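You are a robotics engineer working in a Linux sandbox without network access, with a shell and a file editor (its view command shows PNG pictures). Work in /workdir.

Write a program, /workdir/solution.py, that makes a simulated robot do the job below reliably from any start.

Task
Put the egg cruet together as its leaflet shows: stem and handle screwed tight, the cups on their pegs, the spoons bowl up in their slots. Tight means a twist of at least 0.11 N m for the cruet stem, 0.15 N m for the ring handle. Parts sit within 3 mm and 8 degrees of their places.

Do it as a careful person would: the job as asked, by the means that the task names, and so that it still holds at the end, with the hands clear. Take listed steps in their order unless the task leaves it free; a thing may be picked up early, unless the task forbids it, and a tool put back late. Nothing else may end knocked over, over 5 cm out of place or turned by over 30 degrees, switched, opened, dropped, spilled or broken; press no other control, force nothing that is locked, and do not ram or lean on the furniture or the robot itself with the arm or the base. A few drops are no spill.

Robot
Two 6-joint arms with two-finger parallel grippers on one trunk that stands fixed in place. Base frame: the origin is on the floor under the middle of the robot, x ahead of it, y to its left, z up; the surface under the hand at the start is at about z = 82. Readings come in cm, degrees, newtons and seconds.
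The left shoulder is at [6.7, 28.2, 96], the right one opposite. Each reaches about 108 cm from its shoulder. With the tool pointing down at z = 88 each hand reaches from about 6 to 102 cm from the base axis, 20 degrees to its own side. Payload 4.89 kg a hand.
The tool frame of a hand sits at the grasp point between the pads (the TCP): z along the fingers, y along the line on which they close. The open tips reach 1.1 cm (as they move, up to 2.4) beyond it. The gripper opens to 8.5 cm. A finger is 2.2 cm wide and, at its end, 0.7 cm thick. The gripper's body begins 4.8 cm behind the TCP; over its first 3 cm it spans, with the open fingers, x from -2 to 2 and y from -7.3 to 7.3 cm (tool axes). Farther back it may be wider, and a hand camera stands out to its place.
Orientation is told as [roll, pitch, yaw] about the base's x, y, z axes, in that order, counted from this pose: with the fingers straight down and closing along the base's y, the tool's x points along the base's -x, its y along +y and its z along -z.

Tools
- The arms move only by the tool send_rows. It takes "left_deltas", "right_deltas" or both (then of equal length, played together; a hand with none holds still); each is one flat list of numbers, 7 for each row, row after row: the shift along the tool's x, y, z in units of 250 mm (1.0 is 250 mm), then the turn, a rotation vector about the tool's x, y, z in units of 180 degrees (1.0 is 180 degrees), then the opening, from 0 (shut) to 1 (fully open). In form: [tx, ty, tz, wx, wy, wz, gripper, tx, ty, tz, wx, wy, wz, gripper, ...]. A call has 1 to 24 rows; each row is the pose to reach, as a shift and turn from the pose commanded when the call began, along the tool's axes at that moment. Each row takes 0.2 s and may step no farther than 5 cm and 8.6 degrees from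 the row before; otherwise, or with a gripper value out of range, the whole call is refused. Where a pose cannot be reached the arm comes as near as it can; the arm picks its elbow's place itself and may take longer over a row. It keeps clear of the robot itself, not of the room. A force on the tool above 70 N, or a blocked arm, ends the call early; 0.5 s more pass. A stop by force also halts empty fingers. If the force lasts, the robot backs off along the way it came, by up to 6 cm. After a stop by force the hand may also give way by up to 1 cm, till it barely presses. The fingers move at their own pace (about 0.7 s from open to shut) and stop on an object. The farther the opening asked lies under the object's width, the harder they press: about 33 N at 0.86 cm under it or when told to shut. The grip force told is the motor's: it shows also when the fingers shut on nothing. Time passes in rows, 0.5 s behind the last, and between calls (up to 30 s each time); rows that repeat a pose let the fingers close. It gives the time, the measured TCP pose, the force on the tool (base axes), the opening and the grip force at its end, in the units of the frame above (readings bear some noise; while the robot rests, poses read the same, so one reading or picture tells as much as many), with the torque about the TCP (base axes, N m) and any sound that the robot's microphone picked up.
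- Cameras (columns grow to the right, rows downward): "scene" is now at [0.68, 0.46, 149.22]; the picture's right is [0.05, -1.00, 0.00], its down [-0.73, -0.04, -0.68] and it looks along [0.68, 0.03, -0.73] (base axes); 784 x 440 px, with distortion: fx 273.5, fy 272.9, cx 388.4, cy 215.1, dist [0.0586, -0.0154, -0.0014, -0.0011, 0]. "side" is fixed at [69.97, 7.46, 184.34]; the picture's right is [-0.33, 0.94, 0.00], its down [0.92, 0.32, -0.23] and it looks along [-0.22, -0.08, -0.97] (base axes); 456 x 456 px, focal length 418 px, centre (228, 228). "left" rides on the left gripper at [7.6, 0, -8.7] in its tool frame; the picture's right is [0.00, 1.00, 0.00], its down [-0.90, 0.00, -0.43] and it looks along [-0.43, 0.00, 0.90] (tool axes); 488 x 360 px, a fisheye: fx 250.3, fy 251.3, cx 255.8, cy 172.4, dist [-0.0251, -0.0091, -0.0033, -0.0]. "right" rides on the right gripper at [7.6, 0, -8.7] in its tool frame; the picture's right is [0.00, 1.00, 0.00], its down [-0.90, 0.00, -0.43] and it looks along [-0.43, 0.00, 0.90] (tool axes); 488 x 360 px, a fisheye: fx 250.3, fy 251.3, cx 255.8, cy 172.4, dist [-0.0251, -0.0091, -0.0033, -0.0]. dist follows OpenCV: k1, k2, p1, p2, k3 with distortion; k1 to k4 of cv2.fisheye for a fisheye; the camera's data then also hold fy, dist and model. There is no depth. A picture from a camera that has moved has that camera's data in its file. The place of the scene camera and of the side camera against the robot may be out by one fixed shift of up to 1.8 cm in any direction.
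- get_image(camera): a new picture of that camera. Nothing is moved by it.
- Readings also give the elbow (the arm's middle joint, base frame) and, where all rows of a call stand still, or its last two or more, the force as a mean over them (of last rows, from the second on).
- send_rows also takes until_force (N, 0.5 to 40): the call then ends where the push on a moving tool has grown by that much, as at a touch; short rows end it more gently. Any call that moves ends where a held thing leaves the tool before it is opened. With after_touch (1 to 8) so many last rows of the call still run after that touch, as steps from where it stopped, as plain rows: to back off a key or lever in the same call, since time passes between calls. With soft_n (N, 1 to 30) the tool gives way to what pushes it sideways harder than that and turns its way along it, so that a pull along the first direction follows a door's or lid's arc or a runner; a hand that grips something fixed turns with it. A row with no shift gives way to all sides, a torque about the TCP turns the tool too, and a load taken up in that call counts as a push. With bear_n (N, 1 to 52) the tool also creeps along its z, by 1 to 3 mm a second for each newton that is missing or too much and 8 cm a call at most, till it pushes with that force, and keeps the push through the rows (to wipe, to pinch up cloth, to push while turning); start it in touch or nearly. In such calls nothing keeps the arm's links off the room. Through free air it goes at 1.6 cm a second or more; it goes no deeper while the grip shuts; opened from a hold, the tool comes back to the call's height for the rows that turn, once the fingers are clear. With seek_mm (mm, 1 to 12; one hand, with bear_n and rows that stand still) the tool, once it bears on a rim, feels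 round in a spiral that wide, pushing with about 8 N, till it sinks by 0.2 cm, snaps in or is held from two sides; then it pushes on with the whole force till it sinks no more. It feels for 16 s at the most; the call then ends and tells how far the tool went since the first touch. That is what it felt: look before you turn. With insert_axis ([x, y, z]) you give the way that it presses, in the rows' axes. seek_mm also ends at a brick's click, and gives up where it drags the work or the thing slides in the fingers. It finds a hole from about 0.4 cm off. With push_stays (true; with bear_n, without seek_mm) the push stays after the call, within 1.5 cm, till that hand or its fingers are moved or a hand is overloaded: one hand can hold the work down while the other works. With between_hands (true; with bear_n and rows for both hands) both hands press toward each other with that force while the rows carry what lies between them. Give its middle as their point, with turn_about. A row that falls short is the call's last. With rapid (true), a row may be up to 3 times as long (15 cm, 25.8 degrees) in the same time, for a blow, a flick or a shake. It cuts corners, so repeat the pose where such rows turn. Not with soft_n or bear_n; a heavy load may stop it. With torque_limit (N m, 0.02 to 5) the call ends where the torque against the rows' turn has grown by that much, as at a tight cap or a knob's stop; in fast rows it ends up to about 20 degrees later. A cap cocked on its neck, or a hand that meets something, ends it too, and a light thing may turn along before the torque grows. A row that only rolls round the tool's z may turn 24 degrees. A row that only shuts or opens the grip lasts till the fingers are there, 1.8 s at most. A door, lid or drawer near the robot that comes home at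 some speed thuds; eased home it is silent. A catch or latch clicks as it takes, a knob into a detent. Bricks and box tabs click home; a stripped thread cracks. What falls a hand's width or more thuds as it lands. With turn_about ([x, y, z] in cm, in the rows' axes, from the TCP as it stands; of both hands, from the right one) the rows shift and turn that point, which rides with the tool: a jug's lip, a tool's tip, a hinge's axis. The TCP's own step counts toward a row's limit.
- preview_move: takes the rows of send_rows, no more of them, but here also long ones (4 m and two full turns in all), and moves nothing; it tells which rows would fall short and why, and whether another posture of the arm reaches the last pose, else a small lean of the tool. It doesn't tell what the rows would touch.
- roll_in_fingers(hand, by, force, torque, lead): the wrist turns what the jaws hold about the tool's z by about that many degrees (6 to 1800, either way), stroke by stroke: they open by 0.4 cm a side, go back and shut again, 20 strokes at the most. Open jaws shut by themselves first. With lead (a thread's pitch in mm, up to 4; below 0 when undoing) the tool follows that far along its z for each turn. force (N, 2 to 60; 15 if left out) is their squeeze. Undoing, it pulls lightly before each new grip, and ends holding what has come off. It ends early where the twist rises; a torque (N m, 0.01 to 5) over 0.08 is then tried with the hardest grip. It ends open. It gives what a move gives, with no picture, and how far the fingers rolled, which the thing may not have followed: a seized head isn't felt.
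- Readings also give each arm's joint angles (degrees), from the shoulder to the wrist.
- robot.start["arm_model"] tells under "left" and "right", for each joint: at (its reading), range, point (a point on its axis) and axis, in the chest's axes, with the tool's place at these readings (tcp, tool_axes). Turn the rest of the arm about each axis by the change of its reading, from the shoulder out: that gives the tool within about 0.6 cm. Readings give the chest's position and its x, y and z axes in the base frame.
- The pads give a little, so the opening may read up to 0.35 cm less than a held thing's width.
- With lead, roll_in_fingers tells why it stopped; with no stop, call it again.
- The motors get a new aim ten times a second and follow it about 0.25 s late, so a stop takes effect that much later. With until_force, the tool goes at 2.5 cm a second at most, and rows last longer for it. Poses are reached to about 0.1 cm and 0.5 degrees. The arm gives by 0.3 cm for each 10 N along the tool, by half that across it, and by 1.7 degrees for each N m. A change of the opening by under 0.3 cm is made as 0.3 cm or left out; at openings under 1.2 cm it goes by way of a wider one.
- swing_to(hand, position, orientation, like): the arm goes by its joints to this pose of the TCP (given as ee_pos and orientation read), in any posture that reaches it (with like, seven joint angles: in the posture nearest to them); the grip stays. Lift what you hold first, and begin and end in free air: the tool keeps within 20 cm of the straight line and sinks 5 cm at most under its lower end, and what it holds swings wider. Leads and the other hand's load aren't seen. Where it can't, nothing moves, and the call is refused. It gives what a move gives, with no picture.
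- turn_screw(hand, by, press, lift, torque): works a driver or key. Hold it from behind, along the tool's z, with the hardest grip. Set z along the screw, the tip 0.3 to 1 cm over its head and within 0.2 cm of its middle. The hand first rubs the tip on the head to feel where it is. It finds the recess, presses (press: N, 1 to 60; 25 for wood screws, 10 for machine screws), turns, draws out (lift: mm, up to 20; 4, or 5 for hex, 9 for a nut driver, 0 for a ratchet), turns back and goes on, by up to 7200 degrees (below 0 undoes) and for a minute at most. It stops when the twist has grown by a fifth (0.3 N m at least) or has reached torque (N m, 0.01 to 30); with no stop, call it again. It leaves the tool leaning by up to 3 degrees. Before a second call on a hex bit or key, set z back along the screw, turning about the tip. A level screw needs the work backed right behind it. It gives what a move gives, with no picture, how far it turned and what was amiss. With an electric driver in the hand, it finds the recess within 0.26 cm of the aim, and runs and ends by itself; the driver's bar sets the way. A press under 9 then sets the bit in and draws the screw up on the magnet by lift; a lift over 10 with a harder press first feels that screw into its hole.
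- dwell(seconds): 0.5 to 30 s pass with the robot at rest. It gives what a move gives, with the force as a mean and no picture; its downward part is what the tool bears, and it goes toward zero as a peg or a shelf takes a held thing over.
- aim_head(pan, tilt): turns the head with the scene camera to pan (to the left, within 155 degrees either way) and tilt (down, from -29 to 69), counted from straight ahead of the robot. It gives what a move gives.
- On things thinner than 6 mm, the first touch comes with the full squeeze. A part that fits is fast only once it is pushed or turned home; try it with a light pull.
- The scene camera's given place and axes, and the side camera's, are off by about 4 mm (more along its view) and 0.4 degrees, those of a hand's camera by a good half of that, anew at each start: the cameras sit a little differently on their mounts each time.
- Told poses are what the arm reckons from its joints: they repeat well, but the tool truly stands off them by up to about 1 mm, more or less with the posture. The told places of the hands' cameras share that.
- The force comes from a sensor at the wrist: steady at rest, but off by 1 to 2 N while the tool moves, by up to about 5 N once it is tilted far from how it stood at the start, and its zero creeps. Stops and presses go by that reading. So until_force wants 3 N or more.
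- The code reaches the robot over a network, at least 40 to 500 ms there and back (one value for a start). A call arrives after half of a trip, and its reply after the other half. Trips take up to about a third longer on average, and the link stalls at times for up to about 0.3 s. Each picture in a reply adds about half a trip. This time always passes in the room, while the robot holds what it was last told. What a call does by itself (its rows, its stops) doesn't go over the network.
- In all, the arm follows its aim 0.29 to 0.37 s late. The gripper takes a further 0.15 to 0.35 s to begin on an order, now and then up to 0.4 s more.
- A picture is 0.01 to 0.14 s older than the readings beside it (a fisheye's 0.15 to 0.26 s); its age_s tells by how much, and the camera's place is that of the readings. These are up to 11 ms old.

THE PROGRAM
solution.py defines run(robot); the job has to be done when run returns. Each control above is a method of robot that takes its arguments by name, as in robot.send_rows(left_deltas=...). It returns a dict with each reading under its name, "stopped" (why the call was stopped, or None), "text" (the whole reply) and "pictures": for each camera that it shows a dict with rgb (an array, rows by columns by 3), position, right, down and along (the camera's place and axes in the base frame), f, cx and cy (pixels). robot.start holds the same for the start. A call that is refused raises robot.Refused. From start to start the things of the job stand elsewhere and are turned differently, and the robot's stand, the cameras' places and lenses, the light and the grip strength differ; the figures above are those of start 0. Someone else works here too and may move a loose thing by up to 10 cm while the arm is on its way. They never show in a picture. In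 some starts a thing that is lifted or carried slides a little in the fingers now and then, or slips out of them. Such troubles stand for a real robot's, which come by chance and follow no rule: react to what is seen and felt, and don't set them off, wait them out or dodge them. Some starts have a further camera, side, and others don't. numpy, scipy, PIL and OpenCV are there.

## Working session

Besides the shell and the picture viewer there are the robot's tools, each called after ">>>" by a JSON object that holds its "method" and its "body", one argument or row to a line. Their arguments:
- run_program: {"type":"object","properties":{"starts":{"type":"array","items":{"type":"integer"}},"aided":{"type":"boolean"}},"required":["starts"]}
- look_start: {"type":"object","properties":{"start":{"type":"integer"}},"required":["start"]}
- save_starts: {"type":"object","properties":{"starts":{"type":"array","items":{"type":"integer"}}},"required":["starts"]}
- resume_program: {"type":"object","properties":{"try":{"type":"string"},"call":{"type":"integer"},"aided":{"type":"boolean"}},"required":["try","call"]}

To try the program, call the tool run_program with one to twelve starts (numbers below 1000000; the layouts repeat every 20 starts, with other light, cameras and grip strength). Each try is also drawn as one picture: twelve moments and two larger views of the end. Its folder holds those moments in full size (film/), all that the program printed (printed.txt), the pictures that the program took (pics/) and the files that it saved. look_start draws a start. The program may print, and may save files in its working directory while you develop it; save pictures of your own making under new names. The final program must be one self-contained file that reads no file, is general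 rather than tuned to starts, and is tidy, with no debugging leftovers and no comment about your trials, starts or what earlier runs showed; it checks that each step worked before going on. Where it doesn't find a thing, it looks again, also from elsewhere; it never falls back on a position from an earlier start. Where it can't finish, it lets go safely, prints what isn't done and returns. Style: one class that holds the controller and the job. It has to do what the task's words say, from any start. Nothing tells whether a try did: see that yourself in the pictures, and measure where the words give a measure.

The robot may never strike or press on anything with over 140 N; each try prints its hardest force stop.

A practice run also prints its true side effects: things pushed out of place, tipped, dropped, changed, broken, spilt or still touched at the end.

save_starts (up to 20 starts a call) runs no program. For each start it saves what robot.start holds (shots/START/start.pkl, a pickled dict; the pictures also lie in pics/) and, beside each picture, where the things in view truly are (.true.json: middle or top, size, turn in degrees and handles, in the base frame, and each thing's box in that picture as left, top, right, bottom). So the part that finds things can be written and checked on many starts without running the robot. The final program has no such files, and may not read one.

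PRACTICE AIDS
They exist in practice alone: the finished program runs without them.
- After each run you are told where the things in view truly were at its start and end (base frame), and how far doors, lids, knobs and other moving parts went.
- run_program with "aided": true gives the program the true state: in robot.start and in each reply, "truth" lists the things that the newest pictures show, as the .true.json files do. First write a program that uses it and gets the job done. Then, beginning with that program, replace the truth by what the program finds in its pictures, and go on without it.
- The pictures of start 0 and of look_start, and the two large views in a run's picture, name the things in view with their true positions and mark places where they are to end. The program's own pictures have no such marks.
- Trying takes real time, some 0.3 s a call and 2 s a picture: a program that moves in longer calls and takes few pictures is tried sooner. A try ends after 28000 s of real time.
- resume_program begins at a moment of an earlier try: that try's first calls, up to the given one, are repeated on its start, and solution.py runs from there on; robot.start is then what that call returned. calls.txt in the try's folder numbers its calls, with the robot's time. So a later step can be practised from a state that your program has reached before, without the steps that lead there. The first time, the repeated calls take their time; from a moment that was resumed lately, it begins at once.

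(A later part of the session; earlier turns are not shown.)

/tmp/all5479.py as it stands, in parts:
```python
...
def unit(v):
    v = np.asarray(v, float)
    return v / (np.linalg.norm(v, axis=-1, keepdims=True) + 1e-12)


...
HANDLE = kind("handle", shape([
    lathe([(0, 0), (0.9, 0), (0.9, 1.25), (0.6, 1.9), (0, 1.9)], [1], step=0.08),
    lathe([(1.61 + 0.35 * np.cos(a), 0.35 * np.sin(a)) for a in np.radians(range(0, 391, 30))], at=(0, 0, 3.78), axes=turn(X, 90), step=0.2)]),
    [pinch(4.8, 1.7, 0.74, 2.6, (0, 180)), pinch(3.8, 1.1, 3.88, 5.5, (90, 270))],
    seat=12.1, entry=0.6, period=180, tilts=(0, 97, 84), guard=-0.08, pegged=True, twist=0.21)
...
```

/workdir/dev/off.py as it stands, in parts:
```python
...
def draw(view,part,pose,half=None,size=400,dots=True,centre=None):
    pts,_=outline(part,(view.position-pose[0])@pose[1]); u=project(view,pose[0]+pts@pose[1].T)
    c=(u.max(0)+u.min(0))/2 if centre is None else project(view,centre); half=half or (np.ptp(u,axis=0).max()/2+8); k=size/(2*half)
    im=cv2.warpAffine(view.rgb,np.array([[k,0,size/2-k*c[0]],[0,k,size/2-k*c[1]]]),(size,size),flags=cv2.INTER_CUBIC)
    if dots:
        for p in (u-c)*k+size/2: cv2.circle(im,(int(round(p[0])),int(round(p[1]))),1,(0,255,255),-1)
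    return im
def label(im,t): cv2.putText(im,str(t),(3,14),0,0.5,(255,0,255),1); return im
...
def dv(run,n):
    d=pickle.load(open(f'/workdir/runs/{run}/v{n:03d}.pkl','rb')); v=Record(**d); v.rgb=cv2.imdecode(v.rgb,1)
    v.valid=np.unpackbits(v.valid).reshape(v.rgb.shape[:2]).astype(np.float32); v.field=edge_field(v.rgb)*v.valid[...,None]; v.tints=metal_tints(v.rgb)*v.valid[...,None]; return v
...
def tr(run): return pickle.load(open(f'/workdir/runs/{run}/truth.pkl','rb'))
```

```bash
cd /workdir/dev; cat p1_head.py p4_parts.py; cat dbg.py dbg2.py; cat L
```

```text
"""Puts the egg cruet together: stem, cups, spoon plate, collar, ring handle, spoons.

Lengths are in cm and angles in degrees. Parts are found by fitting their outlines to the pictures of the hand
cameras; a pose is a pair (point, rotation matrix).
"""
from types import SimpleNamespace as Record

import cv2
import numpy as np
from scipy.optimize import least_squares
from scipy.spatial import cKDTree
from scipy.spatial.transform import Rotation

HANDS = ("left", "right")
X, Y, Z = np.eye(3)
DOWN = np.diag([-1.0, 1.0, -1.0])
FULL_WIDTH = 8.5
TABLE = 82.0
SILVER, GILT = 0, 1
SIDE = {"left": 1, "right": -1}
SHOULDER = {hand: np.array([6.0, 42.0 * SIDE[hand], 96.0]) for hand in HANDS}
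CAMERA, GAZE = np.array([7.6, 0.0, -8.7]), np.array([-0.43, 0.0, 0.903])
CLOSE = 19.0  # the camera's distance for a close look
FAINT, FAIR, SURE = 0.38, 0.47, 0.55  # how well a part has to match the pictures
HOVER = 2.5  # how far a part is kept over its place, which is also how far it may slide in the fingers
RAKE = 4.5  # how far a part is drawn out of a corner
SLOT_TRIES = (0, 0.08, -0.08, 0, 0.16, -0.16, 0.04, -0.04, 0.24, -0.24, 0.12, -0.12, 0.33, -0.33, 0)  # across a slot

# Straight edges of the open gripper as its own camera sees them (tool frame, from - to); the other finger mirrors them.
GRIPPER_EDGES = (
    (-1.164, 4.275, 1.186, -1.167, 4.275, -1.838), (0.794, 4.237, 1.137, -0.530, 4.222, 1.136),
    (0.977, 4.882, 1.077, 0.963, 4.319, 1.069), (0.650, 5.727, -1.973, 0.692, 5.692, -0.344),
    (1.550, 3.155, -4.605, 1.606, 2.284, -5.635), (1.680, 3.061, -6.653, 1.657, 4.053, -5.502),
    (-1.262, 6.259, -3.843, -1.341, 6.015, -6.160), (1.104, 7.199, -7.062, 1.148, 7.544, -4.091),
    (0.999, 1.419, -4.776, 0.989, 0.936, -4.769), (0.972, 0.715, -4.783, 0.988, 0.206, -4.930),
    (0.610, 6.646, -3.097, 0.713, 6.111, -2.993))



# ---------------------------------------------------------------- the parts

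BOARD_HEIGHT, BASE_HEIGHT, RACK_HEIGHT, PEG_CIRCLE, SLOT_CIRCLE = 0.95, 1.4, 1.6, 6.8, 3.8

BASE_DISC = shape([lathe([(0, -0.05), (9.0, 0), (0, 0)], [1])])
BASE_PINS = shape([lathe([(0, 0), (2.0, 0), (1.0, 1.2), (0.3, 1.2), (0.3, 2.3), (0, 2.3)], [1, 2, 4])]
                  + [lathe([(0, 0), (0.4, 0), (0.4, 1.0), (0, 1.0)], [1, 2], PEG_CIRCLE * heading(yaw))
                     for yaw in range(0, 360, 60)])
BASE = shape(BASE_DISC.bodies + BASE_PINS.bodies)


def pinch(height, bite, width, opening, spins=range(0, 360, 15), ahead=0.0):
    """A way to grip a part: at this height on its axis, the finger tips this far beyond, the hand at these spins.

    On a part that stands, the pads' middle is set ahead of the axis, toward the part's front.
    """
    return Record(height=height, bite=bite, width=width, opening=opening, spins=spins, ahead=ahead)


def kind(name, look, pinches, seat, entry, count=1, period=0, tilts=(0, 90), guard=0.12, pegged=False, twist=0.0):
    """A kind of part; its frame has the origin at its foot and z along its axis.

    Its seat lies this high over the base's top, and it slides onto it by entry. It looks the same after a turn by period
    (0: round), comes to rest at these tilts, and the finger tips stay guard above its foot. Pegged parts wait sunk into
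    a holder; a twist (N m) is what it is screwed to.
    """
    return Record(name=name, look=look, pinches=pinches, seat=seat, entry=entry, count=count, period=period, tilts=tilts,
                  guard=guard, pegged=pegged, twist=twist, middle=Z * look.skin[:, 2].max() / 2)


STEM = kind("stem", shape([lathe(
    [(0, 0), (1.0, 0), (1.0, 0.7), (0.7, 1.3), (0.7, 3.0), (1.05, 3.5), (1.05, 6.2), (0.75, 6.7), (1.05, 7.25), (1.05, 7.5),
     (0.275, 7.5), (0.275, 11.5), (0, 11.5)], [9, 11])]),
    [pinch(5.4, 0.7, 2.08, 3.7)], seat=1.5, entry=0.8, pegged=True, twist=0.27)
CUP = kind("cup", shape([lathe(
    [(0, 0), (1.55, 0), (1.55, 0.1), (0.7, 0.5), (0.7, 1.4), (1.1, 1.55), (1.6, 2.1), (1.95, 2.9), (2.06, 3.7), (2.06, 5.2),
     (1.94, 5.2), (1.94, 5.1), (0, 5.1)], [9, 10], step=0.2)]),
    [pinch(4.0, 1.8, 4.1, 5.6)], seat=0.0, entry=1.0, count=6, tilts=(0, 83, 50, 180), guard=1.15)
PLATE = kind("plate", shape(
    [lathe([(0, 0), (4.78, 0), (4.78, 0.35), (1.2, 0.35), (1.2, 1.6), (0.33, 1.6), (0.33, 0)], [2, 3, 4, 5], step=0.25)],
    [line for yaw in range(0, 360, 60) for line in joined(
        [turn(Z, yaw) @ [SLOT_CIRCLE + 0.2 * a, 0.45 * b, 0.35] for a, b in ((1, 1), (-1, 1), (-1, -1), (1, -1), (1, 1))])]),
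    [pinch(1.2, 0.7, 2.37, 3.9)], seat=8.7, entry=4.0, period=60, tilts=(0, 15), guard=0.5)
COLLAR = kind("collar", shape([lathe(
    [(0.4, 0), (0.83, 0), (1.03, 0.18), (1.03, 1.22), (0.83, 1.4), (0.4, 1.4), (0.4, 0)], [5], step=0.1)], metal=GILT),
    [pinch(0.8, 0.6, 2.04, 3.5)], seat=10.3, entry=2.4, guard=0.2)
HANDLE = kind("handle", shape([
    lathe([(0, 0), (0.9, 0), (0.9, 1.25), (0.6, 1.9), (0, 1.9)], [1], step=0.08),
    lathe([(1.61 + 0.35 * np.cos(a), 0.35 * np.sin(a)) for a in np.radians(range(0, 391, 30))], at=(0, 0, 3.78), axes=turn(X, 90), step=0.2)]),
    [pinch(4.8, 1.7, 0.74, 2.6, (0, 180)), pinch(3.8, 1.1, 3.88, 5.5, (90, 270))],
    seat=12.1, entry=0.6, period=180, tilts=(0, 97, 84), guard=-0.08, pegged=True, twist=0.21)
SPOON = kind("spoon", shape([
    lathe([(np.sin(a), -1.54 * np.cos(a)) for a in np.linspace(0, np.pi, 25)], at=(0, 0.22, 8.51), axes=np.diag([1, 0.2, 1]), step=0.1),
    lathe([(0, 0), (0.13, 0.04), (0.24, 0.16), (0.31, 0.34), (0.34, 0.55), (0.34, 6.64), (0.69, 6.64), (0.69, 7.04), (0, 7.04)],
          axes=np.diag([1, 0.34, 1]), step=0.12)],
    metal=GILT, patch=np.array([(x, 0.2, z) for x in (-0.45, 0, 0.45) for z in (7.9, 8.5, 9.1)]), grazing=11),
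    [pinch(8.45, 1.15, 1.97, 2.8, (90, 270), 0.7)], seat=2.5, entry=6.55, count=6, period=180, guard=-0.08, pegged=True)
STEPS = (STEM, CUP, PLATE, COLLAR, HANDLE, SPOON)


def middle(kind, pose):
    return place(pose, kind.middle)


def standing(pose):
    return pose[1][2, 2] > 0.97


def tipped(yaw, tilt):
    return turn(Z, yaw) @ turn(X, tilt)


def resting(kind, spot, axes):
    """The pose of a part that rests with its middle over a spot of a level surface."""
    return spot - flat(axes @ kind.middle) - Z * (kind.look.skin @ axes[2]).min(), axes


def locate_base(views, look, near):
    """The base's pose near this one, turned from it by half a peg's pitch at most; None if the views do not show it."""
    if len(views) < 2:
        return None
    disc = search(plan_maps(views, near[0], (15, 15)), BASE_DISC, [(near[0][2], np.eye(3))], 1, 6)[0]
    point = fit(views, BASE_DISC, disc, [shift(X, 0.5), shift(Y, 0.5), shift(Z, 0.5)])[0][0]
    found = [fit(views, look, (point, near[1] @ turn(Z, yaw)), [swing(Z, 5)], (1,)) for yaw in range(-25, 30, 10)]
    found += [fit(views, look, near, [shift(X, 0.5), shift(Y, 0.5), swing(Z, 5)], (1.0, 0.3))]
    pose, score = fit(views, look, max(found, key=lambda candidate: candidate[1])[0],
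                      [shift(X, 0.2), shift(Y, 0.2), shift(Z, 0.3), swing(Z, 2)])
    return (at_height(pose[0], TABLE + BASE_HEIGHT), pose[1]) if score > 0.3 else None


def plate_skew(views, base):
    """How far the seated plate's slots are turned from midway between the base's pegs."""
    found = [fit(views, PLATE.look, compose(base, (PLATE.seat * Z, turn(Z, yaw))),
                 [shift(X, 0.2), shift(Y, 0.2), shift(Z, 0.2), swing(Z, 6)]) for yaw in range(0, 60, 10)]
    axes = max(found, key=lambda candidate: candidate[1])[0][1]
    return wrap(bearing(axes[:, 0] @ base[1]) - 30, 60)


def refine(views, kind, pose, reach, scales=(1.0, 0.3, 0.1)):
    """Fits a part to views, within about this far of a pose. Returns the pose and its score."""
    freedoms = [shift(X, reach), shift(Y, reach), shift(Z, min(reach, 0.15))]
    about, angle = pose[1] @ kind.middle, min(20.0, np.degrees(reach / kind.middle[2]))
    if abs(pose[1][2, 2]) > 0.99:
        return fit(views, kind.look, pose, freedoms + [swing(Z, 15 * reach)] * bool(kind.period), scales)
    freedoms += [swing(Z, angle, about)]
    pose = fit(views, kind.look, pose, freedoms, scales[:2])[0]
    freedoms += [swing(np.cross(Z, pose[1][:, 2]), angle, about)] + [swing(pose[1][:, 2], 40 * reach)] * bool(kind.period)
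    return fit(views, kind.look, pose, freedoms, scales[1:])


def settle(views, kind, pose):
    """The best fit of a lying part near a pose, from starts that are turned, shifted and rolled."""
    point, (yaw, tilt) = middle(kind, pose), (bearing(pose[1][:, 2]) + 90, angle_between(pose[1][:, 2], Z))
    starts = [(yaw + off, tilt, 0, ahead) for off in (-25, 0, 25, 180) for ahead in (-1.2, 0, 1.2)]
    starts += [(yaw, 90, roll, 0) for roll in (-40, -28, -16, 16, 28, 40) if kind.period]
    poses = [pose]
    for yaw, tilt, roll, ahead in starts:
        axes = tipped(yaw, tilt) @ turn(Z, roll)
        poses.append(refine(views, kind, (point + ahead * flat(axes[:, 2]) - axes @ kind.middle, axes), 0.7, (1.0, 0.3))[0])
    return refine(views, kind, max(poses, key=lambda pose: likeness(views, kind, pose)), 0.4)[0]


def without(views, clouds):
    """The views with these things, given as points on them, left out."""
    left = []
    for view in views:
        valid = np.ones_like(view.valid)
        for cloud in clouds:
            ahead = cloud[(cloud - view.position) @ view.axes[:, 2] > 1.0]
            if len(ahead):
                cv2.fillConvexPoly(valid, cv2.convexHull(np.round(project(view, ahead)).astype(np.int32)), 0)
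        left.append(masked(view, cv2.erode(valid, np.ones((3, 3)))))
    return left


def colour_weight(kind, tilt):
    """How much a part's colour counts beside its edges: gilt is rare here, and lying parts show weak edges."""
    return 0.5 if kind.look.metal == GILT or tilt > 20 else 0.0


def likeness(views, kind, pose):
    colour = colour_weight(kind, angle_between(pose[1][:, 2], Z)) * (1.0 if standing(pose) else 0.5)
    return verdict(views, kind.look, pose) + colour * min(sheen(views, kind.look, pose), 0.4)


def shown(views, part):
    """Whether one of the views shows a part at its pose, a gilt one also by its colour."""
    pose = refine(views, part.kind, part.pose, 0.2, (1.0, 0.3))[0] if views else None
    return any(likeness([view], part.kind, pose) > (0.48 if part.kind.look.metal == GILT else 0.3) for view in views)


def candidates(views, maps, kind, tilt, heights, count):
    """Likely poses of a part that rests at this tilt and one of these heights."""
    if tilt % 180:
        yaws = np.linspace(0, 360, int(max(24, 9 * kind.middle[2])), endpoint=False)
    else:
        yaws = np.linspace(0, kind.period, 12 if kind.period else 1, endpoint=False)
    found = []
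    for height in heights:
        rests = [resting(kind, Z * (TABLE + height), tipped(yaw, tilt)) for yaw in yaws]
        for pose in search(maps, kind.look, [(point[2], axes) for point, axes in rests], count,
                           1.0 if tilt or kind is HANDLE else 2.0, colour_weight(kind, tilt)):
            found.append(refine(views, kind, pose, 0.5, (1.0, 0.3))[0])
    found.sort(key=lambda pose: -likeness(views, kind, pose))
    settled = []
    for pose in found if tilt % 180 else ():
        if len(settled) < 3 and all(apart(middle(kind, pose), middle(kind, other)) > 1.0 for other in settled):
            settled.append(settle(views, kind, pose))
    return settled + found


def ranked(finds):
    return sorted(finds, key=lambda find: -find[0])


def rack_round(first, last):
    """Points on the rack whose outermost spoons hang here: its rail, its two posts and the two pegs in front of it."""
    length = apart(first, last)
    xs = np.linspace(-3.1, length + 3.1, 66)
    points = [(x, y, z) for x in xs for y in np.linspace(-1.5, 1.5, 8)
              for z in (np.arange(-0.4, 6.7, 0.5) if x in xs[[0, 3, -4, -1]] else (6.2, 6.6))]
    pegs = [circle(0.25, 5)[0] + (length / 2 + x, 9.5, z) for x in (0.5, 11.0) for z in (-0.4, 0.15)]
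    return place((first, turn(Z, bearing(last - first))), np.vstack([points, *pegs]))


# ---------------------------------------------------------------- holding parts

def hold_of(kind, pose, grasp):
    """The tool's pose in the frame of a part that rests at this pose.

    Where the finger tips would strike what it rests on, the part is taken nearer to the pads' lowest corner.
    """
    up, pinch = pose[1][2], grasp.pinch
    spin = grasp.spin if standing(pose) else grasp.spin + wrap(bearing(up) - grasp.spin, 180)
    axes = pointing(spin, grasp.lean)
    sideways, _, deep = np.abs(up @ axes) + 1e-6
    spare = pinch.height * up[2] - (kind.look.skin @ up).min() - kind.guard
    share = max(0.15, sideways / (sideways + 1.5 * deep))
    margin = min(1.1, max(share * spare, spare - pinch.bite * deep) / sideways)
    bite = min(pinch.bite, (spare - margin * sideways) / deep)
    contact = np.array([np.sign(up @ axes[:, 0]) * (margin - 1.1), 0, tip_reach(pinch.width) - bite])
    return Z * pinch.height + Y * pinch.ahead * standing(pose) - axes @ contact, axes


def grasps(kind, pose, steepest):
    """The ways to take a part with the fingers closing level and the tool leaning by at most this much.

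    A spoon has to be held so that the camera sees its tip past its bowl.
    """
    found = []
    for pinch in kind.pinches:
        for spin in pinch.spins:
            if standing(pose) or abs(wrap(bearing(pose[1][2]) - spin, 180)) < (40 if kind.period else 7.6):
                for lean in range(-180, 180, 5 if kind is SPOON else 10):
                    grasp = Record(pinch=pinch, spin=spin, lean=lean)
                    grasp.hold = hold_of(kind, pose, grasp)
                    grasp.slant = angle_between(pose[1] @ grasp.hold[1][:, 2], -Z)
                    grasp.cost = 0.1 * max(0.0, 25 - angle_between(place(grasp.hold, CAMERA), Z)) * (kind is SPOON)
                    found += [grasp] * bool(grasp.slant <= steepest and grasp.cost < 1.1)
    return sorted(found, key=lambda grasp: grasp.slant)


def stand_off(kind, hold):
    """How far the tool has to go back from this hold till the finger tips are well clear of the part."""
    return 3.9 - place(inverse(hold), kind.look.skin)[:, 2].min()


def lowest_tip(pose, width):
    return place(pose, np.array([(x, 0, tip_reach(width)) for x in (-1.1, 1.1)]))[:, 2].min()


# ---------------------------------------------------------------- DEV ONLY
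import pickle, traceback, time, functools
np.set_printoptions(suppress=True, precision=2, linewidth=220)
_log = open('log.txt', 'w')
_depth = [0]; _n = [0]


def log(*a):
    print(' ' * _depth[0] + ' '.join(str(x) for x in a), file=_log, flush=True)


def brief(v):
    if isinstance(v, tuple) and len(v) == 2 and isinstance(v[1], np.ndarray) and v[1].shape == (3, 3):
        return '<%s z%s x%s>' % (v[0], v[1][:, 2], v[1][:, 0])
    if isinstance(v, Record):
        if hasattr(v, 'rgb'): return 'view%s' % getattr(v, 'n', '')
        if hasattr(v, 'kind') and hasattr(v, 'pose'): return '%s@%s' % (v.kind.name, brief(v.pose))
        if hasattr(v, 'name'): return v.name
        return '{' + ' '.join('%s=%s' % (k, brief(x)) for k, x in vars(v).items()) + '}'
    if isinstance(v, (list, tuple)): return '[' + ','.join(brief(x) for x in v[:6]) + (',..%d' % len(v) if len(v) > 6 else '') + ']'
    if isinstance(v, float): return '%.2f' % v
    if isinstance(v, np.ndarray) and v.size > 9: return 'array'
    return str(v)[:90]


def _trace(name):
    f = getattr(Cruet, name)
    def g(self, *a, **k):
        log('>', name, 't=%.0f' % self.state['t'], *map(brief, a), *('%s=%s' % (x, brief(y)) for x, y in k.items())); _depth[0] += 1
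        try:
            r = f(self, *a, **k)
        except Exception as e:
            log('!!', name, type(e).__name__, str(e)[:200])
            if not isinstance(e, Setback) and not hasattr(e, 'seen'): e.seen = 1; log(traceback.format_exc())
            raise
        finally:
            _depth[0] -= 1
        if r is not None: log(' =', brief(r))
        return r
    setattr(Cruet, name, g)


def _wrap():
    call, look = Cruet.call, Cruet.look
    def call2(self, control, **a):
        r = call(self, control, **a)
        h = next((k[:-7] for k in a if k.endswith('_deltas')), None)
        if h:
            o = {k: v for k, v in a.items() if not k.endswith('_deltas')}
            log('. t=%.1f %s n=%d %s' % (r['t'], h[0], len(a[h + '_deltas']) // 7, o or ''), r[h + '_ee_pos'], r[h + '_orientation'], 'F', r[h + '_wrist_force'], 'Tz', r[h + '_ft_torque'][2], 'w', r[h + '_gripper_width'], ('STOP ' + r['stopped'][:150]) if r['stopped'] else '')
        for l in r['text'].split('\n'):
            if any(w in l.lower() for w in ('thud', 'crack', 'click', 'sound', 'short', 'first touch')): log('. TEXT', l[:200])
        return r
    def look2(self, hand):
        v = look(self, hand); _n[0] += 1; v.n = _n[0]
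        d = {k: x for k, x in vars(v).items() if k not in ('field', 'valid', 'tints')}
        d.update(valid=np.packbits(v.valid > 0.5), tool=self.pose(hand), hand=hand, truth=self.state.get('truth'), t=self.state['t'], width=self.state[hand + '_gripper_width'])
        d['rgb'] = cv2.imencode('.png', v.rgb)[1]
        pickle.dump(d, open('v%03d.pkl' % v.n, 'wb')); log('. view', v.n, hand, 'share %.2f' % self.mount[hand].share if v.n < 12 else '')
        return v
    Cruet.call, Cruet.look = call2, look2
    for name, f in list(vars(Cruet).items()):
        if callable(f) and name not in QUIET and not name.startswith('_'): _trace(name)
    global fit
    fit0 = fit
    def fit(views, part, pose, freedoms, scales=(1.0, 0.3, 0.1)):
        r = fit0(views, part, pose, freedoms, scales)
        if len(scales) > 2: log('. fit', brief(views), brief(r[0]), 'moved', r[0][0] - pose[0], 'score %.2f' % r[1], match(views, part, r[0])[0])
        return r


QUIET = {'ways', 'eased', 'width', 'likeliest', 'call', 'reading', 'pose', 'play', 'move', 'grip', 'room', 'fence', 'clearance', 'route', 'look', 'calibrate', 'strain', 'seats', 'travel', 'park', 'missing', 'spot', 'lift', 'undone', 'stands', 'free_spot', 'advance', 'observe', 'detect', 'confirm', 'check_hold', 'seated', 'taken', 'nearer_hand', 'holds', 'scan', 'note', 'choose', 'plan', 'shown', 'note_rack', 'twist'}
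_wrap()


# ---------------------------------------------------------------- DEV ONLY: truth
NAMES = {'stem': 'cruet stem', 'cup': 'plated egg cup', 'plate': 'slotted spoon plate', 'collar': 'gilt collar', 'handle': 'ring handle', 'spoon': 'egg spoon'}
CAP = 1500; _me = []


def true_of(self, kind, pose, tag):
    ts = [t for t in self.state.get('truth') or [] if t['name'] == NAMES[kind.name]]
    if ts:
        m = middle(kind, pose); t = min(ts, key=lambda t: np.linalg.norm(m - t['centre']))
        log('. TRUE', tag, kind.name, 'true-model', t['centre'] - m, 'tilt %s/%.0f yaw %s/%.0f' % (t['tilt'], angle_between(pose[1][:, 2], Z), t['yaw'], bearing(pose[1][:, 0])))


def _wrap2():
    global shown
    shown0 = shown
    confirm, check, assemble, note, twist, inspect, advance = Cruet.confirm, Cruet.check_hold, Cruet.assemble, Cruet.note, Cruet.twist, Cruet.inspect, Cruet.advance
    call = Cruet.call
    def call2(self, control, **a):
        if self.state['t'] > CAP: raise TimeoutError
        return call(self, control, **a)
    Cruet.call = call2
    def confirm2(self, views, part, reach):
        try:
            pose = confirm(self, views, part, reach)
        except Setback:
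            true_of(self, part.kind, part.pose, 'lost'); raise
        log('. likeness %.2f last %.2f' % (likeness(views, part.kind, pose), likeness(views[-1:], part.kind, pose)))
        true_of(self, part.kind, pose, 'confirm'); return pose
    def check2(self, view, plan):
        hold = plan.hold
        pickle.dump((plan.part.kind.name, vars(plan.grasp.pinch), hold), open('h%03d.pkl' % _n[0], 'wb'))
        true_of(self, plan.part.kind, compose(self.pose(plan.hand), inverse(hold)), 'hold0')
        check(self, view, plan)
        if plan.hold is not hold: true_of(self, plan.part.kind, compose(self.pose(plan.hand), inverse(plan.hold)), 'hold1')
    def note2(self, kind, finds, enough):
        n = len(self.parts); r = note(self, kind, finds, enough)
        ts = [t for t in (self.robot.start.get('truth') or []) + (self.state.get('truth') or []) if t['name'] == NAMES[kind.name]]
        off = lambda pose: min([np.linalg.norm(middle(kind, pose) - t['centre']) for t in ts], default=-1)
        for p in self.parts[n:]:
            log('. found %.2f' % next(s for s, q in finds if q is p.pose), 'off %.2f' % off(p.pose), brief(p))
        rest = sorted(((s, q) for s, q in finds if not self.taken(middle(kind, q))), key=lambda f: -f[0])[:1]
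        for s, q in rest: log('. next %s %.2f off %.2f' % (kind.name, s, off(q)), brief(q))
        return r
    def shown2(views, part):
        if not views: return False
        pose = refine(views, part.kind, part.pose, 0.2, (1.0, 0.3))[0]
        log('. shown', part.kind.name, part.seat, np.array([likeness([view], part.kind, pose) for view in views]))
        true_of(_me[0], part.kind, part.pose, 'shown')
        return shown0(views, part)
    def twist2(self, hand, count):
        r = twist(self, hand, count); log('. twist %.3f' % r); return r
    def inspect2(self):
        before = self.base['right']; inspect(self); after = self.base['right']
        t = next((t for t in self.state.get('truth') or [] if 'base' in t['name']), None)
        log('. base moved', after[0] - before[0], 'turned %.1f' % bearing((before[1].T @ after[1])[:, 0]), t and 'true-model %s yaw %.1f' % ((t['centre'] - after[0])[:2], wrap(t['yaw'] - bearing(after[1][:, 0]), 60)))
    def assemble2(self):
        pickle.dump(self.robot.start.get('truth'), open('truth.pkl', 'wb'))
        _me.append(self)
        try:
            assemble(self)
        except TimeoutError:
            print('CAP', [k.name for k in self.undone()], len(self.seated(SPOON)))
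        except Exception as e:
            print('CRASH', repr(e)[:100])
        print('t=%.0f' % self.state['t'])
    Cruet.confirm, Cruet.check_hold, Cruet.assemble, Cruet.note, shown, Cruet.twist, Cruet.inspect = confirm2, check2, assemble2, note2, shown2, twist2, inspect2


_wrap2()


def _wrap3():
    stock = Cruet.take_stock
    def stock2(self):
        stock(self)
        pickle.dump(dict(parts=[(p.kind.name, p.pose) for p in self.parts], base=self.base, bench=self.bench, fixtures=self.fixtures, state={k: v for k, v in self.state.items() if k not in ('pictures', 'arm_model')}), open('stock.pkl', 'wb'))
    Cruet.take_stock = stock2


_wrap3()
#!/usr/bin/env python3
"""L run t0 t1 [regex keep] [width]: condensed log"""
import sys,re
run=sys.argv[1]; t0=float(sys.argv[2]); t1=float(sys.argv[3]); keep=sys.argv[4] if len(sys.argv)>4 else '.'; W=int(sys.argv[5]) if len(sys.argv)>5 else 150
run=run if 'start' in run else run.replace('_','_start')
t=0
for l in open(f'/workdir/runs/{run}/log.txt'):
    l=l.strip(); m=re.search(r' t=([\d.]+)',l)
    if m: t=float(m[1])
    if not t0<=t<=t1 or 'ways' in l: continue
    if re.match(r'> (take|approach|lower|carry|plan) ',l): l=re.sub(r'(@<[^>]*>).*',r'\1',l)
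    l=re.sub(r'(bite|width|opening)=\S+ ','',l); l=re.sub(r' spins=(range\([^)]*\)|\[[^\]]*\])','',l); l=re.sub(r'hold=<[^>]*> ','',l)
    l=re.sub(r'STOP stopped in row (\d+) \(\w+ hand\): the (\w+).*',r'STOP\1 \2',l); l=re.sub(r", 'insert_axis[^}]*",'',l)
    l=re.sub(r'\s+',' ',l.replace(', ',' ').replace("'",'')).replace('[ ','[').replace(' ]',']').replace('-0. ','0 ').replace('0. ','0 ').replace(' z[0 0 1.]','')
    if re.search(keep,l): print(l[:W])
```

```bash
cd /workdir/dev; cat ../runs/022_start125/printed.txt; ./L 022_125 0 2000 'handle|!!' 230 | head -70
```

```text
Setback: the fingers met something at the handle
Setback: the fingers met something at the handle
Setback: the fingers met something at the handle
Setback: the fingers met something at the handle
Setback: the fingers met something at the handle
Setback: the fingers met something at the handle
Setback: the fingers met something at the handle
CAP ['handle', 'spoon'] 0
t=1502
> survey t=34 [[58.75 13.89 85.],[58.16 25.87 85.]] 30 [plate,stem,spoon,collar,handle] 0.38
. next handle 0.40 off 15.01 <[61.2 32.72 83.01] x[0.15 0.99 0.]>
> examine t=52 handle [[50.86 22.08 83.96],[50.72 21.77 84.03],[50.72 21.79 83.88],[50.73 21.54 83.49],[51.04 22.38 84.25],[50.9 22.04 83.43],..47] 0.38
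. found 0.64 off 0.04 handle@<[48.39 23.44 83.64] z[0.86 -0.5 0.05] x[0.48 0.79 -0.38]>
> fetch t=510 handle
> beds t=510 handle@<[48.39 23.44 83.64] z[0.86 -0.5 0.05] x[0.48 0.79 -0.38]> [[left,None,<[40.41 -0.03 82.] x[1. 0 0.]>],[left,None,<[40.41 -0.03 82.] x[0.97 0.26 0.]>],[left,None,<[40.41 -0.03 82.] x[0.87 0.5 0.]>],[left,None,<
> rake t=510 handle@<[48.39 23.44 83.64] z[0.86 -0.5 0.05] x[0.48 0.79 -0.38]>
. TRUE confirm handle true-model [0.04 0.01 -0.19] tilt 90/87 yaw 60.0/58
> plan_rake t=528 handle@<[48.39 23.44 83.85] z[0.86 -0.51 0.05] x[0.49 0.79 -0.38]>
> forget t=540 handle@<[48.39 23.44 83.85] z[0.86 -0.51 0.05] x[0.49 0.79 -0.38]>
> examine t=540 handle [[48.61 25.89 83.99]] 0.38
. found 0.62 off 0.38 handle@<[45.96 24.75 82.77] z[1. 0.08 0.06] x[-0.08 0.99 0.07]>
> fetch t=549 handle
> beds t=549 handle@<[45.96 24.75 82.77] z[1. 0.08 0.06] x[-0.08 0.99 0.07]> [[left,None,<[40.41 -0.03 82.] x[1. 0 0.]>],[left,None,<[40.41 -0.03 82.] x[0.97 0.26 0.]>],[left,None,<[40.41 -0.03 82.] x[0.87 0.5 0.]>],[left,None,<[4
> rake t=549 handle@<[45.96 24.75 82.77] z[1. 0.08 0.06] x[-0.08 0.99 0.07]>
. TRUE confirm handle true-model [0.01 -0.09 0.27] tilt 90/87 yaw 92.0/95
> plan_rake t=575 handle@<[45.94 24.77 82.9] z[1. 0.08 0.05] x[-0.08 0.99 0.08]>
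> forget t=587 handle@<[45.94 24.77 82.9] z[1. 0.08 0.05] x[-0.08 0.99 0.08]>
> examine t=587 handle [[45.61 28.18 83.03]] 0.38
. found 0.67 off 0.11 handle@<[43.23 26.45 82.89] z[0.89 0.44 0.07] x[-0.4 0.86 -0.31]>
> fetch t=595 handle
> carry t=595 {hand=left part=handle@<[43.23 26.45 82.89] z[0.89 0.44 0.07] x[-0.4 0.86 -0.31]>
> take t=595 {hand=left part=handle@<[43.23 26.45 82.89] z[0.89 0.44 0.07] x[-0.4 0.86 -0.31]>
> approach t=595 left handle@<[43.23 26.45 82.89] z[0.89 0.44 0.07] x[-0.4 0.86 -0.31]>
. TRUE confirm handle true-model [0.2 -0.1 0.06] tilt 85/87 yaw 115.0/118
> forget t=615 handle@<[43.19 26.41 82.9] z[0.87 0.48 0.05] x[-0.45 0.85 -0.27]>
!! approach Setback the fingers met something at the handle
!! take Setback the fingers met something at the handle
!! carry Setback the fingers met something at the handle
!! fetch Setback the fingers met something at the handle
> fetch t=618 handle
> hunt t=618 handle
> survey t=618 [[45.7 27.8 84.]] 27 [handle] 0.47
. next handle 0.33 off 1.94 <[46.79 28.4 81.81] x[-0.33 0.94 0.]>
> examine t=628 handle [[45.79 27.72 83.13],[46.09 27.34 83.19],[45.7 27.83 83.24],[45.69 27.83 83.23],[47.01 28.97 83.11],[47.01 28.96 83.12],..45] 0.47
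. found 0.64 off 0.14 handle@<[43.22 26.45 82.81] z[0.89 0.45 0.08] x[-0.4 0.86 -0.31]>
> fetch t=649 handle
> carry t=649 {hand=left part=handle@<[43.22 26.45 82.81] z[0.89 0.45 0.08] x[-0.4 0.86 -0.31]>
> take t=649 {hand=left part=handle@<[43.22 26.45 82.81] z[0.89 0.45 0.08] x[-0.4 0.86 -0.31]>
> approach t=649 left handle@<[43.22 26.45 82.81] z[0.89 0.45 0.08] x[-0.4 0.86 -0.31]>
. TRUE confirm handle true-model [0.23 -0.04 -0.03] tilt 85/85 yaw 115.0/116
> forget t=669 handle@<[43.14 26.4 82.9] z[0.88 0.46 0.08] x[-0.43 0.86 -0.28]>
!! approach Setback the fingers met something at the handle
!! take Setback the fingers met something at the handle
!! carry Setback the fingers met something at the handle
!! fetch Setback the fingers met something at the handle
> fetch t=672 handle
> hunt t=672 handle
> survey t=672 [[45.67 27.74 84.]] 27 [handle] 0.47
. next handle 0.36 off 2.82 <[46.18 28.24 82.97] x[-0.09 1. 0.]>
> examine t=682 handle [[45.67 27.84 83.23],[45.65 27.84 83.31],[45.64 27.85 83.34],[46.68 29.05 83.03],[46.06 27.37 83.11],[46.08 27.35 83.08],..40] 0.47
. found 0.61 off 0.06 handle@<[43.18 26.46 82.88] z[0.89 0.44 0.07] x[-0.39 0.85 -0.34]>
> fetch t=703 handle
> carry t=703 {hand=left part=handle@<[43.18 26.46 82.88] z[0.89 0.44 0.07] x[-0.39 0.85 -0.34]>
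> take t=703 {hand=left part=handle@<[43.18 26.46 82.88] z[0.89 0.44 0.07] x[-0.39 0.85 -0.34]>
> approach t=703 left handle@<[43.18 26.46 82.88] z[0.89 0.44 0.07] x[-0.39 0.85 -0.34]>
. TRUE confirm handle true-model [0.09 0 -0.05] tilt 85/85 yaw 115.0/114
> forget t=726 handle@<[43.13 26.46 82.89] z[0.9 0.43 0.09] x[-0.4 0.88 -0.25]>
!! approach Setback the fingers met something at the handle
!! take Setback the fingers met something at the handle
!! carry Setback the fingers met something at the handle
!! fetch Setback the fingers met something at the handle
> fetch t=729 handle
> hunt t=729 handle
> survey t=729 [[45.71 27.7 84.]] 27 [handle] 0.47
. next handle 0.32 off 11.89 <[56.72 32.32 81.87] x[0.66 0.75 0.]>
> examine t=739 handle [[45.61 27.92 83.23],[45.6 27.91 83.22],[45.55 27.94 83.41],[46.01 27.43 83.19],[45.95 27.48 83.39],[45.97 27.46 83.31],..39] 0.47
. found 0.55 off 0.13 handle@<[43.12 26.54 82.77] z[0.89 0.44 0.09] x[-0.35 0.81 -0.48]>
> fetch t=760 handle
> beds t=760 handle@<[43.12 26.54 82.77] z[0.89 0.44 0.09] x[-0.35 0.81 -0.48]> [[left,None,<[40.41 -0.03 82.] x[1. 0 0.]>],[left,None,<[40.41 -0.03 82.] x[0.97 0.26 0.]>],[left,None,<[40.41 -0.03 82.] x[0.87 0.5 0.]>],[left,None,
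```

```bash
cd /workdir/dev; cat p2_geom.py | sed -n 1,140p
```

```text
# ---------------------------------------------------------------- geometry

def unit(v):
    v = np.asarray(v, float)
    return v / (np.linalg.norm(v, axis=-1, keepdims=True) + 1e-12)


def turn(axis, degrees):
    return Rotation.from_rotvec(unit(axis) * np.radians(degrees)).as_matrix()


def pointing(yaw, lean=0.0):
    """The tool pointing down, its fingers leaning ahead by this much."""
    return turn(Z, yaw) @ turn(Y, -lean) @ DOWN


def heading(yaw):
    return np.array([np.cos(np.radians(yaw)), np.sin(np.radians(yaw)), 0.0])


def bearing(v):
    return np.degrees(np.arctan2(v[1], v[0]))


def wrap(angle, period=360.0):
    return (angle + period / 2) % period - period / 2


def angle_between(a, b):
    return np.degrees(np.arccos(np.clip(unit(a) @ unit(b), -1, 1)))


def aligning(a, b):
    """The smallest rotation that takes direction a to direction b."""
    return turn(np.cross(a, b), angle_between(a, b))


def flat(v):
    return np.array([v[0], v[1], 0.0])


def at_height(v, z):
    return np.array([v[0], v[1], z])


def apart(a, b):
    return float(np.hypot(a[0] - b[0], a[1] - b[1]))


def compose(a, b):
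    return a[0] + a[1] @ b[0], a[1] @ b[1]


def inverse(pose):
    return -pose[0] @ pose[1], pose[1].T


def place(pose, points):
    return pose[0] + points @ pose[1].T


def halfway(a, b):
    return (a[0] + b[0]) / 2, Rotation.from_matrix([a[1], b[1]]).mean().as_matrix()


def raised(pose, by):
    return pose[0] + by * Z, pose[1]


def backed(pose, by):
    return pose[0] - by * pose[1][:, 2], pose[1]


# ---------------------------------------------------------------- the arms' build

def tip_reach(width):
    """How far the finger tips stand beyond the TCP at this opening."""
    return np.sqrt(5.75 ** 2 - (width / 2 - 0.57) ** 2) - 3.3


def posture(hand, pose):
    """How the arm stands at this tool pose: its reach to spare and pan, and its wrist's bend, roll and joints' places."""
    point, axes = pose
    wrist = point - 24.2 * axes[:, 2] - SHOULDER[hand]
    pan = bearing(wrist) + SIDE[hand] * np.degrees(np.arcsin(13.4 / max(np.hypot(*wrist[:2]), 13.4)))
    across = heading(pan + 90)
    link = unit(np.cross(axes[:, 2], across))
    joints = np.array([wrist, wrist - 10.0 * link, wrist - 10.0 * link - across * (wrist @ across)])
    return Record(spare=81.7 - np.linalg.norm(joints[2]), pan=pan, joints=joints + SHOULDER[hand],
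                  bend=angle_between(axes[:, 2], across), roll=bearing([-link @ axes[:, 0], -link @ axes[:, 1]]))


def lean_and_yaw(hand, pose):
    """The tool's lean as a rotation vector, and its yaw counted so that it follows the wrist's roll."""
    lean = aligning(-Z, pose[1][:, 2])
    pan = posture(hand, pose).pan
    return Rotation.from_matrix(lean).as_rotvec(), pan + wrap(bearing(-lean.T @ pose[1][:, 0]) - pan)


def between(hand, start, end, step, swivel):
    """The poses of a straight move, in steps of at most this length and angle."""
    (lean0, yaw0), (lean1, yaw1) = lean_and_yaw(hand, start), lean_and_yaw(hand, end)
    turning = np.hypot(np.degrees(np.linalg.norm(lean1 - lean0)), yaw1 - yaw0)
    count = max(1, int(np.ceil(max(np.linalg.norm(end[0] - start[0]) / step, turning / swivel))))
    return [(start[0] + (end[0] - start[0]) * s,
             Rotation.from_rotvec(lean0 + (lean1 - lean0) * s).as_matrix() @ pointing(yaw0 + (yaw1 - yaw0) * s))
            for s in np.arange(1, count + 1) / count]


def gripper_gap(points, width):
    """How near points in the tool's frame come to the gripper at this opening."""
    pad, tip = width / 2, tip_reach(max(width - 1.5, 1.0))
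    boxes = np.array([(-1.1, 1.1, pad, pad + 0.9, tip - 1.2, tip), (-1.1, 1.1, pad, pad + 1.15, tip - 2.4, tip - 1.2),
                      (-1.1, 1.1, pad, pad + 1.5, tip - 4.1, tip - 2.4), (-1.85, 1.85, 0.7, pad + 1.4, -8.3, tip - 4.1),
                      (-1.35, 1.35, pad, pad + 3.4, -8.5, tip - 4.0), (-1.35, 1.35, pad, pad / 2 + 5.0, -9.0, tip - 6.0),
                      (-1.35, 1.35, pad, pad / 3 + 6.1, -9.3, tip - 7.6), (-1.8, 1.8, 0, 2.6, -8.5, -4.8),
                      (-3.75, 3.75, 0, 2.0, -20, -7.8), (-2.0, 2.0, 0, 3.75, -20, -7.8), (-3.1, 3.1, 0, 3.1, -20, -7.8),
                      (0, 10.0, 0, 1.3, -11.3, -8.1)])
    points = np.c_[points[:, 0], np.abs(points[:, 1]), points[:, 2]][:, None]
    return np.linalg.norm(np.clip(points, boxes[:, ::2], boxes[:, 1::2]) - points, axis=2).min(initial=9.0)


# ---------------------------------------------------------------- pictures

def project(view, points):
    """Pixels of points, for a fisheye or a plain lens."""
    x, y, z = np.moveaxis((points - view.position) @ view.axes, -1, 0)
    k = view.dist
    if view.fisheye:
        r = np.hypot(x, y) + 1e-9
        t = np.arctan2(r, z)
        t2 = t * t
        s = t * (1 + t2 * (k[0] + t2 * (k[1] + t2 * (k[2] + t2 * k[3])))) / r
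        u, v = x * s, y * s
    else:
        z = np.maximum(z, 1e-3)
        x, y = np.clip(x / z, -2, 2), np.clip(y / z, -2, 2)
        r2 = x * x + y * y
        s = 1 + r2 * (k[0] + r2 * (k[1] + r2 * k[4]))
```

```bash
cd /workdir/dev; ./L 022_125 595 619 '.' 420 | head -40; ./L 022_125 0 2000 'STOP|> rake|> carry' 330 | awk 'NR>14' | tail -32; ls ../runs/022_start125 | head -5; cat off.py | head -80
```

```text
> fetch t=595 handle
> carry t=595 {hand=left part=handle@<[43.23 26.45 82.89] z[0.89 0.44 0.07] x[-0.4 0.86 -0.31]>
> take t=595 {hand=left part=handle@<[43.23 26.45 82.89] z[0.89 0.44 0.07] x[-0.4 0.86 -0.31]>
> approach t=595 left handle@<[43.23 26.45 82.89] z[0.89 0.44 0.07] x[-0.4 0.86 -0.31]>
. t=607.8 l n=7 [46.73 27.57 91.58] [0.1 0.1 96.4] F [-1.4 -0.7 0.6] Tz 0.01 w 8.51
. view 83 left
. t=611.5 l n=13 [49.98 29.78 87.25] [0.3 46.0 26.6] F [-0.5 -0.2 1.5] Tz -0.01 w 5.52
. view 84 left
. likeness 0.62 last 0.56
. TRUE confirm handle true-model [0.2 -0.1 0.06] tilt 85/87 yaw 115.0/118
. t=614.1 l n=9 {until_force: 5} [47.74 28.87 85.02] [-0.3 47.2 28.6] F [-0.5 0.2 2.1] Tz -0.01 w 5.52 STOP9 force
. t=615.3 l n=2 [49.86 30.13 87.22] [-0.1 47.1 28.7] F [0.1 -0.1 1.4] Tz -0.02 w 5.52
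> forget t=615 handle@<[43.19 26.41 82.9] z[0.87 0.48 0.05] x[-0.45 0.85 -0.27]>
!! approach Setback the fingers met something at the handle
!! take Setback the fingers met something at the handle
!! carry Setback the fingers met something at the handle
!! fetch Setback the fingers met something at the handle
> recover t=615
. t=618.1 l n=5 {until_force: 10} [53.09 31.82 90.58] [-0.1 47.1 28.7] F [-0.1 0.1 1.0] Tz 0.01 w 5.52
> fetch t=618 handle
> hunt t=618 handle
> survey t=618 [[45.7 27.8 84.]] 27 [handle] 0.47
> carry t=402 {hand=right part=cup@<[60.95 -40.28 83.14] x[1. 0 0.]>
. t=425.2 r n=12 {until_force: 4} [66.54 -3.23 88.96] [0.1 -0.2 3.4] F [0.0 0.3 1.1] Tz 0.01 w 3.96 STOP6 force
. t=428.9 r n=2 {bear_n: 8 seek_mm: 4} [66.43 -3.33 87.83] [0.0 -0.9 3.4] F [0.7 0.7 1.0] Tz 0.02 w 3.96 STOP stopped in row 2 (right hand): it sank and bears again or is held from two sides; the commanded pose is now the measured one
> carry t=442 {hand=right part=plate@<[54.06 11.45 82.8] x[1. 0.05 0.]>
. t=468.1 r n=18 {until_force: 4} [60.89 -7.03 95.12] [0.1 0.0 -12.1] F [0.9 0.6 1.4] Tz 0.01 w 2.35 STOP17 force
> carry t=481 {hand=right part=collar@<[58.77 23.92 82.81] x[1. 0 0.]>
. t=506.6 r n=15 {until_force: 4} [60.87 -6.94 96.68] [-0.1 -20.4 48.5] F [0.9 0.6 1.2] Tz -0.02 w 2.0 STOP15 force
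> rake t=510 handle@<[48.39 23.44 83.64] z[0.86 -0.5 0.05] x[0.48 0.79 -0.38]>
> rake t=549 handle@<[45.96 24.75 82.77] z[1. 0.08 0.06] x[-0.08 0.99 0.07]>
. t=581.9 l n=11 {until_force: 4} [48.91 25.41 85.5] [-0.1 -29.9 -22.2] F [0.6 0.2 2.2] Tz -0.01 w 0.0 STOP11 force
> carry t=595 {hand=left part=handle@<[43.23 26.45 82.89] z[0.89 0.44 0.07] x[-0.4 0.86 -0.31]>
. t=614.1 l n=9 {until_force: 5} [47.74 28.87 85.02] [-0.3 47.2 28.6] F [-0.5 0.2 2.1] Tz -0.01 w 5.52 STOP9 force
> carry t=649 {hand=left part=handle@<[43.22 26.45 82.81] z[0.89 0.45 0.08] x[-0.4 0.86 -0.31]>
. t=668.2 l n=10 {until_force: 5} [47.64 28.73 85.05] [-0.1 45.4 27.8] F [-0.5 0.7 1.8] Tz 0.07 w 5.52 STOP10 force
> carry t=703 {hand=left part=handle@<[43.18 26.46 82.88] z[0.89 0.44 0.07] x[-0.39 0.85 -0.34]>
. t=725.4 l n=9 {until_force: 5} [47.33 28.44 85.14] [0.1 -35.0 -154.1] F [-0.6 0.4 2.0] Tz 0.02 w 5.52 STOP9 force
> carry t=760 {hand=right part=handle@<[43.12 26.54 82.77] z[0.89 0.44 0.09] x[-0.35 0.81 -0.48]>
. t=791.8 r n=9 {until_force: 5} [46.72 28.33 85.11] [0.4 -14.9 -153.0] F [0.9 -0.4 1.9] Tz 0.06 w 5.52 STOP9 force
> carry t=852 {hand=left part=handle@<[43.05 26.52 82.82] z[0.9 0.44 0.07] x[-0.37 0.82 -0.43]>
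. t=877.4 l n=10 {until_force: 5} [47.55 28.78 85.08] [-0.2 42.5 26.3] F [-0.5 0.0 2.4] Tz -0.02 w 5.52 STOP10 force
> carry t=992 {hand=left part=handle@<[43.08 26.5 82.73] z[0.89 0.45 0.09] x[-0.37 0.82 -0.44]>
. t=1018.8 l n=9 {until_force: 5} [47.41 28.59 85.13] [-0.1 -35.3 -153.9] F [-1.6 0.3 2.1] Tz 0.0 w 5.52 STOP9 force
> carry t=1071 {hand=right part=handle@<[42.97 26.5 82.82] z[0.9 0.44 0.07] x[-0.37 0.83 -0.43]>
. t=1098.1 r n=9 {until_force: 5} [46.5 28.36 85.15] [0.2 -16.3 -151.7] F [1.1 -0.3 1.0] Tz 0.05 w 5.52 STOP9 force
calls.txt
film
film.png
h026.pkl
h033.pkl
"""offline helpers on top of the solution parts"""
import glob, json, pickle, os, sys, time
import geo
from geo import sheet, start, truth, load
for f in sorted(glob.glob("/workdir/dev/p[1-4]_*.py")): exec(compile(open(f).read(),f,'exec'))
np.set_printoptions(suppress=True,precision=2,linewidth=200)
A0=np.array([[0,1,0],[-0.9028,0,-0.4301],[-0.4301,0,0.9028]]).T; A0/=np.linalg.norm(A0,axis=0)
TOLD={'left':np.array([7.5665,.0992,-8.5307]),'right':np.array([7.5688,.1203,-8.785])}
def cal_views(pics,hand,calpics=None,widths=None):
    V=[make_view(p) for p in pics]; calpics=calpics or pics
    v=moved(V[0],TOLD[hand],A0); v.rgb=np.median([p['rgb'] for p in calpics],0)
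    m,q=calibrate_mount(v); out=[]
    for i,w in enumerate(V):
        R=w.axes@A0.T; p=w.position-R@TOLD[hand]; w=moved(w,p+R@m.position,R@m.axes); w.valid=open_area(m,8.5 if widths is None else widths[i]); w.field=w.field*w.valid[...,None]; w.tool=(p,R); out.append(w)
    return out
def run_views(run,hand,skip=1):
    fs=sorted(glob.glob(f'/workdir/runs/{run}/pics/*{hand}.png')); P=[load(f) for f in fs]
    return cal_views(P[skip:],hand,P)
def draw(view,part,pose,half=None,size=400,dots=True,centre=None):
    pts,_=outline(part,(view.position-pose[0])@pose[1]); u=project(view,pose[0]+pts@pose[1].T)
    c=(u.max(0)+u.min(0))/2 if centre is None else project(view,centre); half=half or (np.ptp(u,axis=0).max()/2+8); k=size/(2*half)
    im=cv2.warpAffine(view.rgb,np.array([[k,0,size/2-k*c[0]],[0,k,size/2-k*c[1]]]),(size,size),flags=cv2.INTER_CUBIC)
    if dots:
        for p in (u-c)*k+size/2: cv2.circle(im,(int(round(p[0])),int(round(p[1]))),1,(0,255,255),-1)
    return im
def label(im,t): cv2.putText(im,str(t),(3,14),0,0.5,(255,0,255),1); return im
def lv(f):
    v=Record(**pickle.load(open(f,'rb'))); v.field=edge_field(v.rgb)*v.valid[...,None]; v.tints=metal_tints(v.rgb)*v.valid[...,None]; return v
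def lvs(run,pat='*'): return [lv(f) for f in sorted(glob.glob(f'/workdir/runs/{run}/v[0-9][0-9][0-9]_{pat}.pkl'))]
def dv(run,n):
    d=pickle.load(open(f'/workdir/runs/{run}/v{n:03d}.pkl','rb')); v=Record(**d); v.rgb=cv2.imdecode(v.rgb,1)
    v.valid=np.unpackbits(v.valid).reshape(v.rgb.shape[:2]).astype(np.float32); v.field=edge_field(v.rgb)*v.valid[...,None]; v.tints=metal_tints(v.rgb)*v.valid[...,None]; return v
def dvs(run,ns=None):
    ns=ns or sorted(int(os.path.basename(f)[1:4]) for f in glob.glob(f'/workdir/runs/{run}/v[0-9][0-9][0-9].pkl'))
    return [dv(run,n) for n in ns]
def tr(run): return pickle.load(open(f'/workdir/runs/{run}/truth.pkl','rb'))
```

```bash
cd /workdir/dev; cat > t57.py <<'E'
from off import *
run='022_start125'
ims=[]
for n in (80,81,82,83,84):
    v=dv(run,n)
    z=unit([0.87,0.48,0.05]); x=unit([-0.45,0.85,-0.27]); x=unit(x-z*(x@z)); pose=(np.array([43.19,26.41,82.9]),np.c_[x,np.cross(z,x),z])
    ims.append(label(draw(v,HANDLE.look,pose,half=90,size=420,dots=False),n))
    print([ (t['name'],t['centre'],t['size'],t['yaw']) for t in v.truth if 'board' in t['name'] or 'handle' in t['name']][:2] if n==80 else '')
ims.append(cv2.resize(dv(run,84).rgb,(420,420)))
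cv2.imwrite('/workdir/v/a.png',np.vstack([np.hstack(ims[:3]),np.hstack(ims[3:])])[...,::-1])
print([ (t['name'],t['centre'],t.get('size'),t['yaw']) for t in tr(run) if 'cup' not in t['name'] and 'spoon' not in t['name']])
E
cat go2.sh; python3 t57.py
```

```text
export OMP_NUM_THREADS=1 OPENBLAS_NUM_THREADS=1
(python3 $1 0 > /tmp/a.txt & python3 $1 1 > /tmp/b.txt; wait); cat /tmp/a.txt /tmp/b.txt | sort | grep -E "$2"
[('ring handle', [45.9, 27.7, 83.1], [4.2, 1.9, 5.8], 115.0)]




[('gilt collar', [58.8, 23.9, 83.6], [2.1, 2.0, 1.4], -113.0), ('cruet stem', [52.3, 30.6, 88.6], [2.1, 2.1, 11.5], -87.0), ('ring handle', [50.9, 22.0, 83.8], [4.2, 1.9, 5.8], 60.0)]
```

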